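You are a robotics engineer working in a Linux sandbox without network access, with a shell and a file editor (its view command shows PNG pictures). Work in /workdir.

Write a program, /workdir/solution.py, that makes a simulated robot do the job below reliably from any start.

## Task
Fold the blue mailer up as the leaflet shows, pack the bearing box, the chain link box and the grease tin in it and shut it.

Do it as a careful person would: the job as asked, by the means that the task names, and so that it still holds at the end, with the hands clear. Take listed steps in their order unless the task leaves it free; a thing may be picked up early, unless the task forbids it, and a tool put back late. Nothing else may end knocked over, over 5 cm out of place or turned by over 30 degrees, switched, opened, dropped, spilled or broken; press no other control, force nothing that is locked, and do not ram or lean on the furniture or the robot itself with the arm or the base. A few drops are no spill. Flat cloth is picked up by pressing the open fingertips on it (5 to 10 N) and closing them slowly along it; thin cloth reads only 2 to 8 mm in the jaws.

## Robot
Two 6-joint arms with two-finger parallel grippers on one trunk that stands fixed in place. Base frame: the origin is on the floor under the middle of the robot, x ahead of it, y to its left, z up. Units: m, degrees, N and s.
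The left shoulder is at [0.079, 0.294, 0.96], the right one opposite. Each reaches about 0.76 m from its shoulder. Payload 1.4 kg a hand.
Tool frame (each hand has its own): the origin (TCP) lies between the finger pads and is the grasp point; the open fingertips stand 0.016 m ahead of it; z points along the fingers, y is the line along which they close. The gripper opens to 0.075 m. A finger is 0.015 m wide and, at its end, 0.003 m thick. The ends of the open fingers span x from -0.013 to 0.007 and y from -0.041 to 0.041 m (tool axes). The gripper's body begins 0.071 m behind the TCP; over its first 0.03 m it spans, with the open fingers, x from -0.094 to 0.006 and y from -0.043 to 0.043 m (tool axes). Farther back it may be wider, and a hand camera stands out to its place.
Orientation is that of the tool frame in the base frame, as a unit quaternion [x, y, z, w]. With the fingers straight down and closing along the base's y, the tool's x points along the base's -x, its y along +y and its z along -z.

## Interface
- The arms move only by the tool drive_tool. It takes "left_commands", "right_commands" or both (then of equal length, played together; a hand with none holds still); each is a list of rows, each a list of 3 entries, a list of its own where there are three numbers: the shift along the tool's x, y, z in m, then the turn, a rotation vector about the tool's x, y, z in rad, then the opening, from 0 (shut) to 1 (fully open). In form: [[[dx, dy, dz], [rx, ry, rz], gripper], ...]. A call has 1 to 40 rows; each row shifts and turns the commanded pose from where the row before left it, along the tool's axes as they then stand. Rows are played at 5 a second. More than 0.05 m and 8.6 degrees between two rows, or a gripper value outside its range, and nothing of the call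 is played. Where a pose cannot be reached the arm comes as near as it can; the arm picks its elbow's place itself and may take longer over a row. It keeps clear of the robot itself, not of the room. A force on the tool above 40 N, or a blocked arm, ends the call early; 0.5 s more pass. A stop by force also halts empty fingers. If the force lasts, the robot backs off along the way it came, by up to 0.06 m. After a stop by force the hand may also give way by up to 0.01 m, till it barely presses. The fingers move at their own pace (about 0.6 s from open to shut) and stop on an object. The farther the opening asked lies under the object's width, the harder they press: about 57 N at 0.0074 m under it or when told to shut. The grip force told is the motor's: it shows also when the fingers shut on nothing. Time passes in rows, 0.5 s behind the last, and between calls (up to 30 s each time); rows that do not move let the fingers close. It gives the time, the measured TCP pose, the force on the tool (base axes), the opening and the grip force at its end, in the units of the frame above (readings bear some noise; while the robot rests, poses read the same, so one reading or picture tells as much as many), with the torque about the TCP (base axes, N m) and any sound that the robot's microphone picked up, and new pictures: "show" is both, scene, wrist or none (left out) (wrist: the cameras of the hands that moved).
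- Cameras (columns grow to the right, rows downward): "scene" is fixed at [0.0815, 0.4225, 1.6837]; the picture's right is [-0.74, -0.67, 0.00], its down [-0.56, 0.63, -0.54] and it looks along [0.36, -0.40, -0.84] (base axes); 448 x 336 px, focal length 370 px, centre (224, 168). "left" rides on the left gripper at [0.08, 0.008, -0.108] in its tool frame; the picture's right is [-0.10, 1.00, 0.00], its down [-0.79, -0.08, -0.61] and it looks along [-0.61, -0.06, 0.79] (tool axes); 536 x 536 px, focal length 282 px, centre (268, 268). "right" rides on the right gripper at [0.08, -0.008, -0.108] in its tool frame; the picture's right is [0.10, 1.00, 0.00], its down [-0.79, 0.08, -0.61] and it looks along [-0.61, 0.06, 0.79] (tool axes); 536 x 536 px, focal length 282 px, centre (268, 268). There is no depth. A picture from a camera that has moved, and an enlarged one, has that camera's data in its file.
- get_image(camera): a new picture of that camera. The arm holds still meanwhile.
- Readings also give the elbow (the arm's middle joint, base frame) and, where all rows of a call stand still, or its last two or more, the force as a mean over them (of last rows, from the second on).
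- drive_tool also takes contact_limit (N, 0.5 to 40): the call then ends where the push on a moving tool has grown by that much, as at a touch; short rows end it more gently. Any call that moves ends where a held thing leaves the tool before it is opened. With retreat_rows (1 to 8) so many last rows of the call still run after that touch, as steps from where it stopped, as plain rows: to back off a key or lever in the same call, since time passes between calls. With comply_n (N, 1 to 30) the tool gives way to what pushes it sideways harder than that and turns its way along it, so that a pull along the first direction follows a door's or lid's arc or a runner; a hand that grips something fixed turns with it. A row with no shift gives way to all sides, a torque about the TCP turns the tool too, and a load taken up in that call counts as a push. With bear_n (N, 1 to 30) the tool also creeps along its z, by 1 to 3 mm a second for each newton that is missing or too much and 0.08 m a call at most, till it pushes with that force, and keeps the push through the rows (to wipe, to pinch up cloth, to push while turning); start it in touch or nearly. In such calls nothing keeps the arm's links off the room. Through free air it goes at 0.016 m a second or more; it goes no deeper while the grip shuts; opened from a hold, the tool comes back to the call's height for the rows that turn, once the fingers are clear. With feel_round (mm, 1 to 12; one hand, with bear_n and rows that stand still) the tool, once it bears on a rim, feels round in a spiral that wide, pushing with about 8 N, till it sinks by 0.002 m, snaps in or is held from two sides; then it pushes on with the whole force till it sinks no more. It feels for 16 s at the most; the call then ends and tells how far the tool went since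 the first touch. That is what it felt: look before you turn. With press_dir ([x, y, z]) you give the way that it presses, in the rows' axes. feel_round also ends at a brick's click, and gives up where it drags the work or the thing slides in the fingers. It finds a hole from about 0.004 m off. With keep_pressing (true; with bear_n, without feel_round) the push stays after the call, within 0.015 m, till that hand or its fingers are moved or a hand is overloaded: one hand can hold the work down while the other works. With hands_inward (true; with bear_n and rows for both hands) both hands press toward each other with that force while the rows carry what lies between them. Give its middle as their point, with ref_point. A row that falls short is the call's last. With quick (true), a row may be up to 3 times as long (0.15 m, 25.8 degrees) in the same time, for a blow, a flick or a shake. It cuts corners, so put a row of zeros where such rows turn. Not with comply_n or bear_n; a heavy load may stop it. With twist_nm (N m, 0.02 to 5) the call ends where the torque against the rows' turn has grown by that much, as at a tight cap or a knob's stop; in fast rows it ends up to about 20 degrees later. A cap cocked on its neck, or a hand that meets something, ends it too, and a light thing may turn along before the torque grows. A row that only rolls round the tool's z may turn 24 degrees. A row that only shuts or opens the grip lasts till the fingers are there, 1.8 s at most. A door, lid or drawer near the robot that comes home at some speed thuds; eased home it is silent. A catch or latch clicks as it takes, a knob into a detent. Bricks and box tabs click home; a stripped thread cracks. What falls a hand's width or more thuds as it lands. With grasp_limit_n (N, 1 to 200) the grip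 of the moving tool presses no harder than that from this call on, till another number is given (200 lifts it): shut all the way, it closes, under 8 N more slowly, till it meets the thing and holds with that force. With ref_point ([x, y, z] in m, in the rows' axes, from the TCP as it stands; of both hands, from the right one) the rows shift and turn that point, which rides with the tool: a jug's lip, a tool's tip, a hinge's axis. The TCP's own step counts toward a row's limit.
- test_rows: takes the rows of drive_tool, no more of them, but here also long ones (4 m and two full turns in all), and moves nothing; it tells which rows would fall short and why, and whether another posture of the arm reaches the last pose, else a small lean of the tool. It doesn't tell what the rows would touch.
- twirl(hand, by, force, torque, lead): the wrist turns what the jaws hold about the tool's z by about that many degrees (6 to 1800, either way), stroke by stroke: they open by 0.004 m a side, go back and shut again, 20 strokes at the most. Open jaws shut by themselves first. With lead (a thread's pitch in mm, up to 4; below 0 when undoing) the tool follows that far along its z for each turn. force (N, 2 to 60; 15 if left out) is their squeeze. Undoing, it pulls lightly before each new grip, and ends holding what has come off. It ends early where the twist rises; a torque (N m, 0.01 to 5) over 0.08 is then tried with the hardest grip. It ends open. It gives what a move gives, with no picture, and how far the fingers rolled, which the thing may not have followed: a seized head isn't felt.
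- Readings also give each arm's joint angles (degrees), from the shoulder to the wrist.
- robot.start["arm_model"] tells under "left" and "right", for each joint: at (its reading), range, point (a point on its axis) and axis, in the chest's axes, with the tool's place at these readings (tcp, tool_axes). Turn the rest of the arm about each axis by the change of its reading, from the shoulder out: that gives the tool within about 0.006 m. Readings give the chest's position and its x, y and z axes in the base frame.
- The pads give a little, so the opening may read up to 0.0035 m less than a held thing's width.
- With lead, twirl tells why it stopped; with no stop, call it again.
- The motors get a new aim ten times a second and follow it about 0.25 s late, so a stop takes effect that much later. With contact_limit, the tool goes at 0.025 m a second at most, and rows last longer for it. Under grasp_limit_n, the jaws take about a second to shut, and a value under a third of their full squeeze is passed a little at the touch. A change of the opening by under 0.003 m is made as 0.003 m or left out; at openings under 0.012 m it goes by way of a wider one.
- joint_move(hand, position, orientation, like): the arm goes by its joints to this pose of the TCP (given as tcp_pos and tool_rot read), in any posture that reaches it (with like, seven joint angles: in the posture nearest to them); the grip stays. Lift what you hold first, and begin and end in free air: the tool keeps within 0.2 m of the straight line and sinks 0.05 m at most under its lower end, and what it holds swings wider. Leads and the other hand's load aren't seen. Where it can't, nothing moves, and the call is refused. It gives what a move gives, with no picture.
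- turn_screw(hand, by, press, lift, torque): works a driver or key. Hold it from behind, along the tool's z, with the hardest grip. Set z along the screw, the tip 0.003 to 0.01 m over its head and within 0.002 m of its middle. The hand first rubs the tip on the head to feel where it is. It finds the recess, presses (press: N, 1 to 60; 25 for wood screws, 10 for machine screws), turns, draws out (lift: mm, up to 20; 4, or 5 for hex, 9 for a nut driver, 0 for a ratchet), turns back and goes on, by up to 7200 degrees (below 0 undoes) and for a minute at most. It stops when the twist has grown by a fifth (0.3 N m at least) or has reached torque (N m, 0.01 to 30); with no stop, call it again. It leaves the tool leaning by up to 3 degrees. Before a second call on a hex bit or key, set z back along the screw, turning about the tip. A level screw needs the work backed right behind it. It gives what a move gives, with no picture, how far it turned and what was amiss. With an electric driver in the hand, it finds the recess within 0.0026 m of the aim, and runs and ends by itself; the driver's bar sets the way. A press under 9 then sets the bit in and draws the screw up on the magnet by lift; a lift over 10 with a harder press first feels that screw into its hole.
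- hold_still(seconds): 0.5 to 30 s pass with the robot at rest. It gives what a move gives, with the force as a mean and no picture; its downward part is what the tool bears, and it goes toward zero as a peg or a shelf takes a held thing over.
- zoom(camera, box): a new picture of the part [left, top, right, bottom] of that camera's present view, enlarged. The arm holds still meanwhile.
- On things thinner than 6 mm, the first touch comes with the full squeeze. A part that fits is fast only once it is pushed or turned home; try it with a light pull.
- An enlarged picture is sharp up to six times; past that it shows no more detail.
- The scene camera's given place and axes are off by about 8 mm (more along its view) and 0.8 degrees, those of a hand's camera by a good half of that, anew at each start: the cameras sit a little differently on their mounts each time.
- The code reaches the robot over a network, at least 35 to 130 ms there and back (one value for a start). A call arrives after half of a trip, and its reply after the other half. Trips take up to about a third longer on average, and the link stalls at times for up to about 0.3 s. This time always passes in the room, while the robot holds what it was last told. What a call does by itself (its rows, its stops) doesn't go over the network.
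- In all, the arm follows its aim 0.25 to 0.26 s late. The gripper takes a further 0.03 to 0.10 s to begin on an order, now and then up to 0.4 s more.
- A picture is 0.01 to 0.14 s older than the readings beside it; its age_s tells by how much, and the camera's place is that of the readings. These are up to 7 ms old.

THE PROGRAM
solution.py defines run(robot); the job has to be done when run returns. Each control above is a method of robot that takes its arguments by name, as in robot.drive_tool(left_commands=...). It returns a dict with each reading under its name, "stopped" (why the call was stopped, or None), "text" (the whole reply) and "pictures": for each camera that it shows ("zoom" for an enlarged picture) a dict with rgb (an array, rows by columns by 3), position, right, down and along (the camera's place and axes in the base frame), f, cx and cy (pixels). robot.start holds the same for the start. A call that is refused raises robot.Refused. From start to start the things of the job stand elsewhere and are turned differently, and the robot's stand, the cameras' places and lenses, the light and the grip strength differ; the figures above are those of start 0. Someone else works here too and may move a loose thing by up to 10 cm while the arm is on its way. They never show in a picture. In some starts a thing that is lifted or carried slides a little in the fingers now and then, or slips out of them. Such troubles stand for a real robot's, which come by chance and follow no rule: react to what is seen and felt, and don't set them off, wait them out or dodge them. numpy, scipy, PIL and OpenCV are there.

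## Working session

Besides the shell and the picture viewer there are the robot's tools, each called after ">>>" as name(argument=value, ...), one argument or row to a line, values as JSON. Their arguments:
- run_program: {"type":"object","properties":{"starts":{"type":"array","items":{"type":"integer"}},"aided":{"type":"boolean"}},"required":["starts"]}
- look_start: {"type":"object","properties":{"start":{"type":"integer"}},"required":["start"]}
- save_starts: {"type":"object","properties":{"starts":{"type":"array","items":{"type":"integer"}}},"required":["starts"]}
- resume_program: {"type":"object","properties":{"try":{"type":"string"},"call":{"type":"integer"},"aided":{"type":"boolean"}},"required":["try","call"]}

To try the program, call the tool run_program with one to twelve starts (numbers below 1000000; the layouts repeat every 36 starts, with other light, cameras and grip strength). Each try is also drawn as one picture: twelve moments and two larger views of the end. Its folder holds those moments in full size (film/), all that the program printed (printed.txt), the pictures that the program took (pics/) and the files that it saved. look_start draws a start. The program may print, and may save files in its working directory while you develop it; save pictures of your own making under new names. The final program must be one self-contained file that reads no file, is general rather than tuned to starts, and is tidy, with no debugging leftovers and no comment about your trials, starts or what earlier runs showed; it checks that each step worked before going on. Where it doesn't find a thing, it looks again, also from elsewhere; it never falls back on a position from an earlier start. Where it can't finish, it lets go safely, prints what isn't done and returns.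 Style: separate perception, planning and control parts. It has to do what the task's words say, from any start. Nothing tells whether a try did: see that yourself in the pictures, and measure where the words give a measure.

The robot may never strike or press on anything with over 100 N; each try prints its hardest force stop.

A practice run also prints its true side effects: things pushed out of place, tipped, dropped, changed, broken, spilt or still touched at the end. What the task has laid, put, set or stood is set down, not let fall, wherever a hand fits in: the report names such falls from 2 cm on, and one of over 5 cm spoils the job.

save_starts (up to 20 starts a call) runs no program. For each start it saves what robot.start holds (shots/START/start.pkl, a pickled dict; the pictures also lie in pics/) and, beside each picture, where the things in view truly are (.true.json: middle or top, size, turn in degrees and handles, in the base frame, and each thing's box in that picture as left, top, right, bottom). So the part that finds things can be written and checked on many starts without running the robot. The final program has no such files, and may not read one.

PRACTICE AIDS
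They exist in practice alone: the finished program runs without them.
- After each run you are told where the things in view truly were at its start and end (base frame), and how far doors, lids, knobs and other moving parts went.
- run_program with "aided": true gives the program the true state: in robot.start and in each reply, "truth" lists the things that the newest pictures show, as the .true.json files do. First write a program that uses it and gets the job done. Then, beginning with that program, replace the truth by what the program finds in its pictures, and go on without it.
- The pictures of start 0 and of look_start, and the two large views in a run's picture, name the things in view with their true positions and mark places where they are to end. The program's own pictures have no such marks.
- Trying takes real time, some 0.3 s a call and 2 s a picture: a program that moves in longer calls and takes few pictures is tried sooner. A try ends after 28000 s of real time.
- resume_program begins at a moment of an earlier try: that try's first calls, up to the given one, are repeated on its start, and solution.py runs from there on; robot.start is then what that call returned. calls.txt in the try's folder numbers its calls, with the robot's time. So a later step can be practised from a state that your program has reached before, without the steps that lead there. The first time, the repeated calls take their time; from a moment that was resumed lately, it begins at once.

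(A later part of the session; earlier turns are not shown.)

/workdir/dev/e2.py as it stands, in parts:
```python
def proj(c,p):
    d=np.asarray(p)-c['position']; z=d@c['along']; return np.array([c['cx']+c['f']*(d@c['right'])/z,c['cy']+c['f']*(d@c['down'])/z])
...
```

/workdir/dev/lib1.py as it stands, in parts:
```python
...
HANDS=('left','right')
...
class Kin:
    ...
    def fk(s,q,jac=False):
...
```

>>> run_program(
  starts=[14],
)

```text
start 14: the program ran to its end; ended at 51 s after 56 calls; force stops 0; side effects: none; picture: runs/008_start14/film.png
truly, at the start (base frame, m): blue mailer middle [0.395, 0.088, 0.741], turned -96.0 degrees; bearing box middle [0.472, -0.389, 0.752], turned -177.0 degrees; blue mailer inside top [0.399, 0.088, 0.743], turned -96.0 degrees; chain link box middle [0.474, -0.315, 0.752], turned 176.0 degrees; grease tin middle [0.476, -0.243, 0.753], turned 179.0 degrees; blue mailer front wall middle [0.307, 0.097, 0.741], turned to 0.0 degrees (shut 90.0, open 0.0); blue mailer right front ear middle [0.296, -0.017, 0.741], turned to -0.0 degrees (shut 90.0, open 0.0); blue mailer right outer wall middle [0.381, -0.036, 0.741], turned to -0.0 degrees (shut 90.0, open 0.0); blue mailer left front ear middle [0.321, 0.212, 0.741], turned to -0.0 degrees (shut 90.0, open 0.0); blue mailer right wall top middle [0.378, -0.071, 0.741], turned to 0.0 degrees (shut 90.0, open 0.0); blue mailer right inner wall middle [0.374, -0.105, 0.741], turned to 0.0 degrees (shut 90.0, open 0.0); blue mailer left outer wall middle [0.408, 0.212, 0.741], turned to -0.0 degrees (shut 90.0, open 0.0); blue mailer back wall middle [0.482, 0.079, 0.741], turned to -0.0 degrees (shut 90.0, open 0.0); blue mailer right back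 ear middle [0.469, -0.035, 0.741], turned to 0.0 degrees (shut 90.0, open 0.0); blue mailer left wall top middle [0.411, 0.247, 0.741], turned to 0.0 degrees (shut 90.0, open 0.0); spares tray middle [0.474, -0.315, 0.745], turned 179.0 degrees
truly, at the end (base frame, m): blue mailer middle [0.395, 0.088, 0.741], turned -96.0 degrees; bearing box middle [0.472, -0.389, 0.752], turned -177.0 degrees; blue mailer inside top [0.399, 0.088, 0.743], turned -96.0 degrees; chain link box middle [0.474, -0.315, 0.752], turned 176.0 degrees; grease tin middle [0.476, -0.243, 0.753], turned 179.0 degrees; blue mailer left lid wing middle [0.579, 0.174, 0.741], turned to 0.0 degrees (shut 90.0, open 0.0); blue mailer left back ear middle [0.493, 0.193, 0.741], turned to 0.0 degrees (shut 90.0, open 0.0); blue mailer lid middle [0.568, 0.07, 0.741], turned to -0.0 degrees (shut 90.0, open 0.0); blue mailer tuck flap middle [0.65, 0.061, 0.741], turned to -0.0 degrees (shut 90.0, open 0.0); blue mailer back wall middle [0.482, 0.079, 0.741], turned to -0.0 degrees (shut 90.0, open 0.0); blue mailer left outer wall middle [0.408, 0.212, 0.741], turned to -0.0 degrees (shut 90.0, open 0.0); blue mailer left wall top middle [0.411, 0.247, 0.741], turned to 0.0 degrees (shut 90.0, open 0.0); blue mailer left inner wall middle [0.415, 0.281, 0.741], turned to 0.0 degrees (shut 90.0, open 0.0); blue mailer right lid wing middle [0.557, -0.035, 0.741], turned to 0.0 degrees (shut 90.0, open 0.0); blue mailer right back ear middle [0.469, -0.035, 0.741], turned to 0.0 degrees (shut 90.0, open 0.0); blue mailer left front ear middle [0.321, 0.212, 0.741], turned to -0.0 degrees (shut 90.0, open 0.0)
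truly, parts that move: blue mailer front wall turns from 90 (shut) to 0 (open) degrees: 0 at the start, 0 to 0 on the way, 0 at the end; blue mailer right front ear turns from 90 (shut) to 0 (open) degrees: -0 at the start, -0 to -0 on the way, -0 at the end; blue mailer right outer wall turns from 90 (shut) to 0 (open) degrees: -0 at the start, -0 to -0 on the way, -0 at the end; blue mailer left front ear turns from 90 (shut) to 0 (open) degrees: -0 at the start, -0 to -0 on the way, -0 at the end; blue mailer right wall top turns from 90 (shut) to 0 (open) degrees: 0 at the start, 0 to 0 on the way, 0 at the end; blue mailer right inner wall turns from 90 (shut) to 0 (open) degrees: 0 at the start, 0 to 0 on the way, 0 at the end; blue mailer left outer wall turns from 90 (shut) to 0 (open) degrees: -0 at the start, -0 to -0 on the way, -0 at the end; blue mailer back wall turns from 90 (shut) to 0 (open) degrees: -0 at the start, -0 to -0 on the way, -0 at the end
```

```bash
cd /workdir; d=$(ls -d runs/* | tail -1); cat $d/log.txt
```

```text
0 [-0.1 -1.  -1.   1.  -0.4  0.2] [-0.1  -0.95 -1.    0.95 -0.4   0.19] [-0.7, -0.3, 1.3]
1 [-0.  -1.  -0.4  1.  -0.3  0.3] [-0.25 -0.45 -0.9   0.45 -0.8  -0.71] [1.3, -1.0, 1.0]
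2 [ 0.2 -1.   0.2  1.   0.2  1. ] [-0.3   0.05 -0.8  -0.05 -0.8  -1.01] [0.8, -0.8, 0.1]
3 [ 0.3 -1.   0.5  1.1  0.7  1.9] [-0.45  0.55 -1.   -0.45 -0.8  -1.11] [2.0, -0.3, -0.1]
4 [ 0.7 -1.1  1.1  1.6  1.2  3.1] [-0.3   0.95 -0.9  -0.45 -0.8  -0.91] [2.1, 0.1, -0.4]
5 [ 0.9 -1.1  1.6  2.   1.7  4.2] [-0.35  1.45 -0.9  -0.55 -0.8  -0.81] [1.8, -0.3, -1.1]
6 [ 1.3 -1.6  2.4  2.4  2.3  5.5] [-0.2   1.45 -0.6  -0.65 -0.7  -0.51] [3.6, -0.6, -1.1]
6 [ 1.3 -1.6  2.6  2.4  2.3  5.5] [-0.2   1.45 -0.4  -0.65 -0.7  -0.51] [4.1, -1.2, -0.8]
6 [ 1.3 -1.6  2.6  2.4  2.3  5.5] [-0.2   1.45 -0.4  -0.65 -0.7  -0.51] [3.0, -0.4, -0.1]
5 [ 1.3 -1.6  2.5  2.4  2.3  5.4] [ 0.05  0.95  0.   -0.15 -0.2   0.39] [0.2, 0.5, -1.2]
4 [ 1.1 -1.6  2.5  2.3  2.2  4.8] [0.1  0.45 0.5  0.25 0.2  0.79] [-2.1, -0.1, 0.1]
3 [ 1.  -1.6  2.2  2.2  2.1  3.7] [ 0.25 -0.05  0.7   0.65  0.6   0.69] [-2.1, 0.2, 0.2]
2 [ 1.  -1.5  2.   1.6  2.   2.8] [ 0.5  -0.45  1.    0.55  1.    0.79] [-3.5, 0.3, -0.2]
1 [ 0.7 -1.5  1.5  1.2  1.5  1.7] [ 0.45 -0.95  1.    0.65  1.    0.69] [-3.0, 0.5, 0.7]
0 [ 0.5 -1.   0.6  1.   1.1  1. ] [ 0.5  -0.95  0.6   0.95  1.1   0.99] [-3.1, 0.5, 0.4]
-1 [ 0.3 -0.7  0.5  0.3  0.5 -0.2] [ 0.55 -1.15  1.    0.75  1.    0.79] [-3.4, 0.6, -0.2]
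-2 [-0.  -0.1 -0.1 -0.  -0.  -1.2] [ 0.5  -1.05  0.9   0.95  1.    0.79] [-3.6, 1.2, 0.4]
-3 [-0.4  0.2 -0.2 -0.8 -0.5 -2.1] [ 0.35 -1.25  1.3   0.65  1.    0.89] [-3.3, 0.0, 1.0]
-3 [-0.4  0.2 -0.2 -1.  -0.6 -2.2] [ 0.35 -1.25  1.3   0.45  0.9   0.79] [-3.0, 1.1, 1.2]
0 [-0.1  0.2 -0.2 -0.8 -0.4 -1. ] [-0.1   0.25 -0.2  -0.85 -0.4  -1.01] [1.4, 0.2, -0.5]
1 [-0.1  0.1 -0.1 -0.1 -0.3  0.1] [-0.35  0.65 -0.6  -0.65 -0.8  -0.91] [2.8, 1.0, -0.2]
2 [0.1 0.1 0.1 0.6 0.2 1.2] [-0.4   1.15 -0.9  -0.45 -0.8  -0.81] [3.0, -0.3, 0.8]
3 [ 0.3 -0.3  1.1  0.8  0.6  2.2] [-0.45  1.25 -0.4  -0.75 -0.9  -0.81] [2.8, -0.5, -0.1]
4 [ 0.8 -0.6  1.4  1.3  1.3  3.4] [-0.2   1.45 -0.6  -0.75 -0.7  -0.61] [3.7, -0.3, -0.9]
0 [ 0.4 -0.6  0.9  1.2  1.1  1.3] [ 0.4  -0.55  0.9   1.15  1.1   1.29] [-2.7, 0.1, -0.5]
-1 [ 0.1 -0.5  0.5  0.5  0.4 -0.3] [ 0.35 -0.95  1.    0.95  0.9   0.69] [-4.1, 0.4, 0.3]
0 [ 0.1 -1.3 -0.6  0.9 -0.8 -0.6] [ 0.15 -1.28 -0.64  0.93 -0.82 -0.63] [0.0, -1.1, 2.1]
1 [ 0.3 -1.4  0.1  1.  -0.2  0.3] [ 0.1  -0.88 -0.44  0.53 -0.72 -0.73] [0.5, -0.6, 0.6]
2 [ 0.4 -1.4  0.4  1.   0.2  1.1] [-0.05 -0.38 -0.64  0.03 -0.82 -0.93] [1.0, 0.6, 0.9]
3 [ 0.4 -1.4  1.   1.   0.8  2.2] [-0.3   0.12 -0.54 -0.47 -0.72 -0.83] [1.5, -0.3, -0.1]
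4 [ 0.7 -1.4  1.3  1.   1.4  3.2] [-0.25  0.62 -0.74 -0.97 -0.62 -0.83] [1.3, 0.7, -0.6]
5 [ 0.9 -1.4  2.1  1.1  1.9  4.3] [-0.3   1.12 -0.44 -1.37 -0.62 -0.73] [2.4, 0.5, -0.2]
6 [ 1.  -1.5  2.4  1.6  2.1  5.2] [-0.45  1.52 -0.64 -1.37 -0.92 -0.83] [4.1, -0.4, -2.3]
6 [ 1.2 -1.5  2.5  1.6  2.5  5.4] [-0.25  1.52 -0.54 -1.37 -0.52 -0.63] [2.4, -0.7, -2.5]
6 [ 1.2 -1.5  2.5  1.7  2.5  5.4] [-0.25  1.52 -0.54 -1.27 -0.52 -0.63] [2.5, -0.7, -0.7]
5 [ 1.2 -1.5  2.5  1.7  2.4  5.3] [-0.    1.02 -0.04 -0.77 -0.12  0.27] [2.1, 0.0, -0.7]
4 [ 1.  -1.5  2.4  1.7  2.3  4.5] [ 0.05  0.52  0.36 -0.27  0.28  0.47] [-0.8, -0.2, -0.4]
3 [ 0.9 -1.4  2.4  1.6  2.2  3.6] [0.2  0.12 0.86 0.13 0.68 0.57] [-1.3, -0.3, -0.1]
2 [ 0.7 -1.4  2.1  1.6  1.9  2.7] [ 0.25 -0.38  1.06  0.63  0.88  0.67] [-2.5, 1.4, 0.1]
1 [ 0.3 -1.4  1.6  1.6  1.1  1.8] [ 0.1  -0.88  1.06  1.13  0.58  0.77] [-2.7, -0.3, 0.5]
0 [ 0.1 -1.4  1.3  1.   0.6  0.6] [ 0.15 -1.38  1.26  1.03  0.58  0.57] [-3.4, 0.0, 0.5]
-1 [ 0.  -0.8  0.7  0.5  0.4 -0.2] [ 0.3  -1.28  1.16  1.03  0.88  0.77] [-3.2, 0.7, 0.8]
-2 [-0.4 -0.2  0.1  0.2 -0.4 -1.3] [ 0.15 -1.18  1.06  1.23  0.58  0.67] [-3.0, 0.3, 0.8]
-3 [-0.5  0.3 -0.3 -0.4 -0.7 -2.5] [ 0.3  -1.18  1.16  1.13  0.78  0.47] [-3.6, 0.2, 1.8]
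-3 [-0.5  0.3 -0.3 -0.5 -0.8 -2.8] [ 0.3  -1.18  1.16  1.03  0.68  0.17] [-2.9, -1.0, 1.1]
0 [-0.2  0.2 -0.3 -0.5 -0.6 -1.1] [-0.15  0.22 -0.34 -0.47 -0.62 -1.13] [0.2, 0.7, -1.2]
1 [-0.2  0.2  0.4 -0.5 -0.2  0.3] [-0.4   0.72 -0.14 -0.97 -0.72 -0.73] [1.7, -0.3, -1.2]
2 [ 0.1  0.1  0.8 -0.5 -0.   1.2] [-0.35  1.12 -0.24 -1.47 -1.02 -0.83] [3.1, -0.5, -1.4]
3 [0.2 0.1 1.  0.1 0.5 2. ] [-0.5   1.62 -0.54 -1.37 -1.02 -1.03] [3.8, 0.3, -2.7]
4 [ 0.5 -0.4  1.2  1.1  1.1  3.3] [-0.45  1.62 -0.84 -0.87 -0.92 -0.73] [3.2, 0.4, -1.1]
0 [ 0.1 -0.4  1.2  1.   0.6  0.7] [ 0.15 -0.38  1.16  1.03  0.58  0.67] [-2.3, -0.2, -0.3]
-1 [-0.1 -0.4  0.6  0.6  0.2 -0.4] [ 0.2  -0.88  1.06  1.13  0.68  0.57] [-3.2, 0.0, 0.5]
```

```bash
cd /workdir; cat > tmp/tips.py <<'E'
import sys
for f in ['lib1','model','fit0']: exec(open(f'dev/{f}.py').read())
ims=[]
for d in ['runs/006_start22','runs/006_start19']:
    st,c,M,T,data=pickle.load(open(d+'/cal.pkl','rb'))
    for h,q,r in data:
        if 'short' in r['text']: print(r['text'][:100],'...',[l for l in r['text'].split('\n') if 'short' in l], r['stopped'], [k for k in r if k.startswith('left')]);break
    for h in HANDS:
        B=np.max([r['pictures'][h]['rgb'][...,2] for hh,q,r in data if hh==h][:10],0)
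        ims.append(B[190:340,130:410])
im=np.vstack([np.hstack(ims[:2]),np.hstack(ims[2:])]); cv2.imwrite('tmp/a.png',cv2.resize(im,None,fx=2.5,fy=2.5,interpolation=cv2.INTER_CUBIC))
# mean mount
for h in HANDS:
    v=[]
    for s in range(36):
        st=pickle.load(open(f'shots/{s}/start.pkl','rb')); c=st['pictures'][h]; R=Rot.from_quat(st[h+'_tool_rot']).as_matrix()
        v.append(np.r_[R.T@(c['position']-st[h+'_tcp_pos']),R.T@c['right'],R.T@c['along']])
    print(h,np.mean(v,0),np.std(v,0))
print([ (s,[l for l in pickle.load(open(f'shots/{s}/start.pkl','rb'))['arm_model']['left']['point'][0]]) for s in range(5)])
E
python3 tmp/tips.py
```

```text
time_s: 60.7
left_tcp_pos: [0.2783, 0.0562, 0.8474]
left_tool_rot: [0.899, 0.363, 0.188, -0.157]
lef ... ["left hand out of reach, approached as far as the arm can: row 24 (row 24: the arm would meet the robot's body; short by 0.005 m and 4.0 degrees)"] None ['left_tcp_pos', 'left_tool_rot', 'left_force', 'left_wrist_torque', 'left_finger_gap', 'left_finger_force', 'left_joint angles', 'left_elbow', 'left hand out of reach, approached as far as the arm can', "left joints allow a turn about the tool's z of"]
time_s: 59.8
left_tcp_pos: [0.2539, 0.0378, 0.8504]
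left_tool_rot: [0.895, 0.391, 0.181, -0.117]
lef ... ["left hand out of reach, approached as far as the arm can: row 22 (row 22: the arm would meet the robot's body; short by 0.005 m and 4.0 degrees)"] None ['left_tcp_pos', 'left_tool_rot', 'left_force', 'left_wrist_torque', 'left_finger_gap', 'left_finger_force', 'left_joint angles', 'left_elbow', 'left hand out of reach, approached as far as the arm can', "left joints allow a turn about the tool's z of"]
left [ 0.0798  0.0079 -0.1076 -0.0976  0.9952  0.0002 -0.6091 -0.0599  0.7908] [0.0003 0.0003 0.0002 0.0012 0.0001 0.0011 0.001  0.0011 0.0008]
right [ 0.0798 -0.0077 -0.1082  0.0977  0.9952  0.0001 -0.609   0.0597  0.791 ] [0.0005 0.0005 0.0003 0.0013 0.0001 0.0011 0.001  0.0011 0.0008]
[(0, [0.06, 0.3, -0.0409]), (1, [0.06, 0.3, -0.0409]), (2, [0.06, 0.3, -0.0409]), (3, [0.06, 0.3, -0.0409]), (4, [0.06, 0.3, -0.0409])]
```

View /workdir/tmp/a.png

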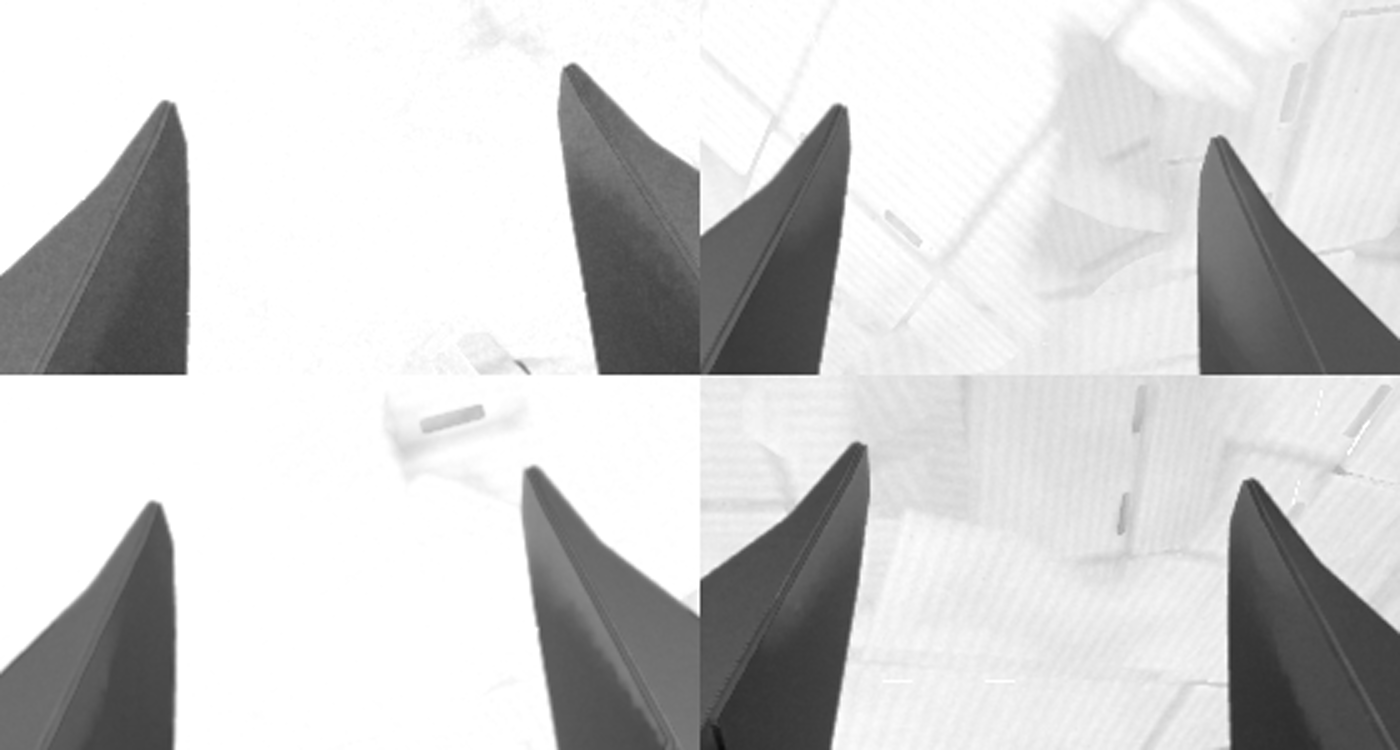

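```bash
cd /workdir; cat > tmp/kp.py <<'E'
import sys
for f in ['lib1']: exec(open(f'dev/{f}.py').read())
for d in ['runs/006_start22','runs/006_start19']:
  st,out=pickle.load(open(d+'/cal2.pkl','rb'))
  for h in HANDS:
    K=Kin(st,h); E=[];T=[]
    for o in out:
        if o[0]!=h: continue
        r=o[2]; q=np.radians(np.array(r[h+'_joint angles'])[[0,1,3,4,5,6]]); e=q-o[1]
        if np.abs(e[:3]).max()>0.035: continue
        E.append(e); T.append(K.fk(q,True)[2].T@np.r_[r[h+'_force'],r[h+'_wrist_torque']])
    E=np.array(E);T=np.array(T)
    print(h,len(E),[ (round(float(np.polyfit(E[:,j],T[:,j],1)[0]),1),round(float(np.corrcoef(E[:,j],T[:,j])[0,1]),2)) for j in range(6)], np.abs(T).mean(0))
# tips
from scipy.ndimage import map_coordinates
for h in HANDS:
  v=[]
  for s in range(36):
    st=pickle.load(open(f'shots/{s}/start.pkl','rb')); c=st['pictures'][h]; R=Rot.from_quat(st[h+'_tool_rot']).as_matrix(); p=np.array(st[h+'_tcp_pos'])
    g=cv2.GaussianBlur(c['rgb'].max(2),(0,0),0.7).astype('f4'); row=[]
    for sg in(-1,1):
        u=proj(c,p+R@[0.006,sg*0.039,0.016]); x0,y0=(u-[30,35]).astype(int); w=cv2.resize(g[y0:y0+80,x0:x0+60],None,fx=4,fy=4,interpolation=cv2.INTER_CUBIC)
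        bg=np.median(w[:40]); fg=np.percentile(w[-60:],15)
        n,lab=cv2.connectedComponents((w<(bg+fg)/2).astype('u1')); l=np.bincount(lab[-1][lab[-1]>0],minlength=2).argmax(); yy,xx=np.nonzero(lab==l)
        t=yy.min(); k=yy<t+6; e=np.array([x0+(xx[k].mean()+.5)/4,y0+t/4])-u
        row+=list(e) if bg>fg*1.6 and t>2 and np.sum(yy==t+12)<40 else [np.nan]*2
    v.append(row)
  v=np.array(v); print(h,np.isfinite(v).sum(0),np.nanmean(v,0),np.nanmedian(v,0),np.nanstd(v,0),np.nanmean(v[:,2]-v[:,0]),np.nanstd(v[:,2]-v[:,0]))
E
python3 tmp/kp.py
```

```text
left 19 [(8.5, 0.32), (-6.8, -0.39), (43.0, 0.81), (-15.0, -0.57), (0.7, 0.13), (-0.2, -0.08)] [0.2269 0.3201 0.8628 0.5737 0.0905 0.0867]
right 20 [(-5.4, -0.07), (-19.2, -0.71), (45.2, 0.74), (-23.1, -0.61), (1.5, 0.29), (0.6, 0.18)] [0.318  0.6232 1.1299 0.841  0.0936 0.1133]
left 17 [(2.8, 0.1), (-6.4, -0.42), (43.3, 0.88), (-11.7, -0.48), (0.5, 0.13), (0.1, 0.02)] [0.1893 0.2723 0.7393 0.5388 0.0744 0.0783]
right 20 [(1.0, 0.02), (-14.2, -0.66), (54.2, 0.87), (-17.6, -0.47), (1.8, 0.39), (-0.0, -0.01)] [0.2958 0.4981 1.0949 0.8431 0.1221 0.0906]
left [35 35 36 36] [-0.6416  0.5009  1.4739  1.9905] [ 0.395   1.5019 -0.0898  2.6105] [7.6322 6.9377 6.0833 5.8474] 2.218133158557559 7.2542303114926145
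right [18 18 35 35] [ 1.9594 -2.3974  3.1652  0.4754] [-1.0127  1.8688  0.5413  4.1842] [ 9.5894 11.9966  9.5743  9.874 ] 0.03457763236049674 6.763160137401098
```

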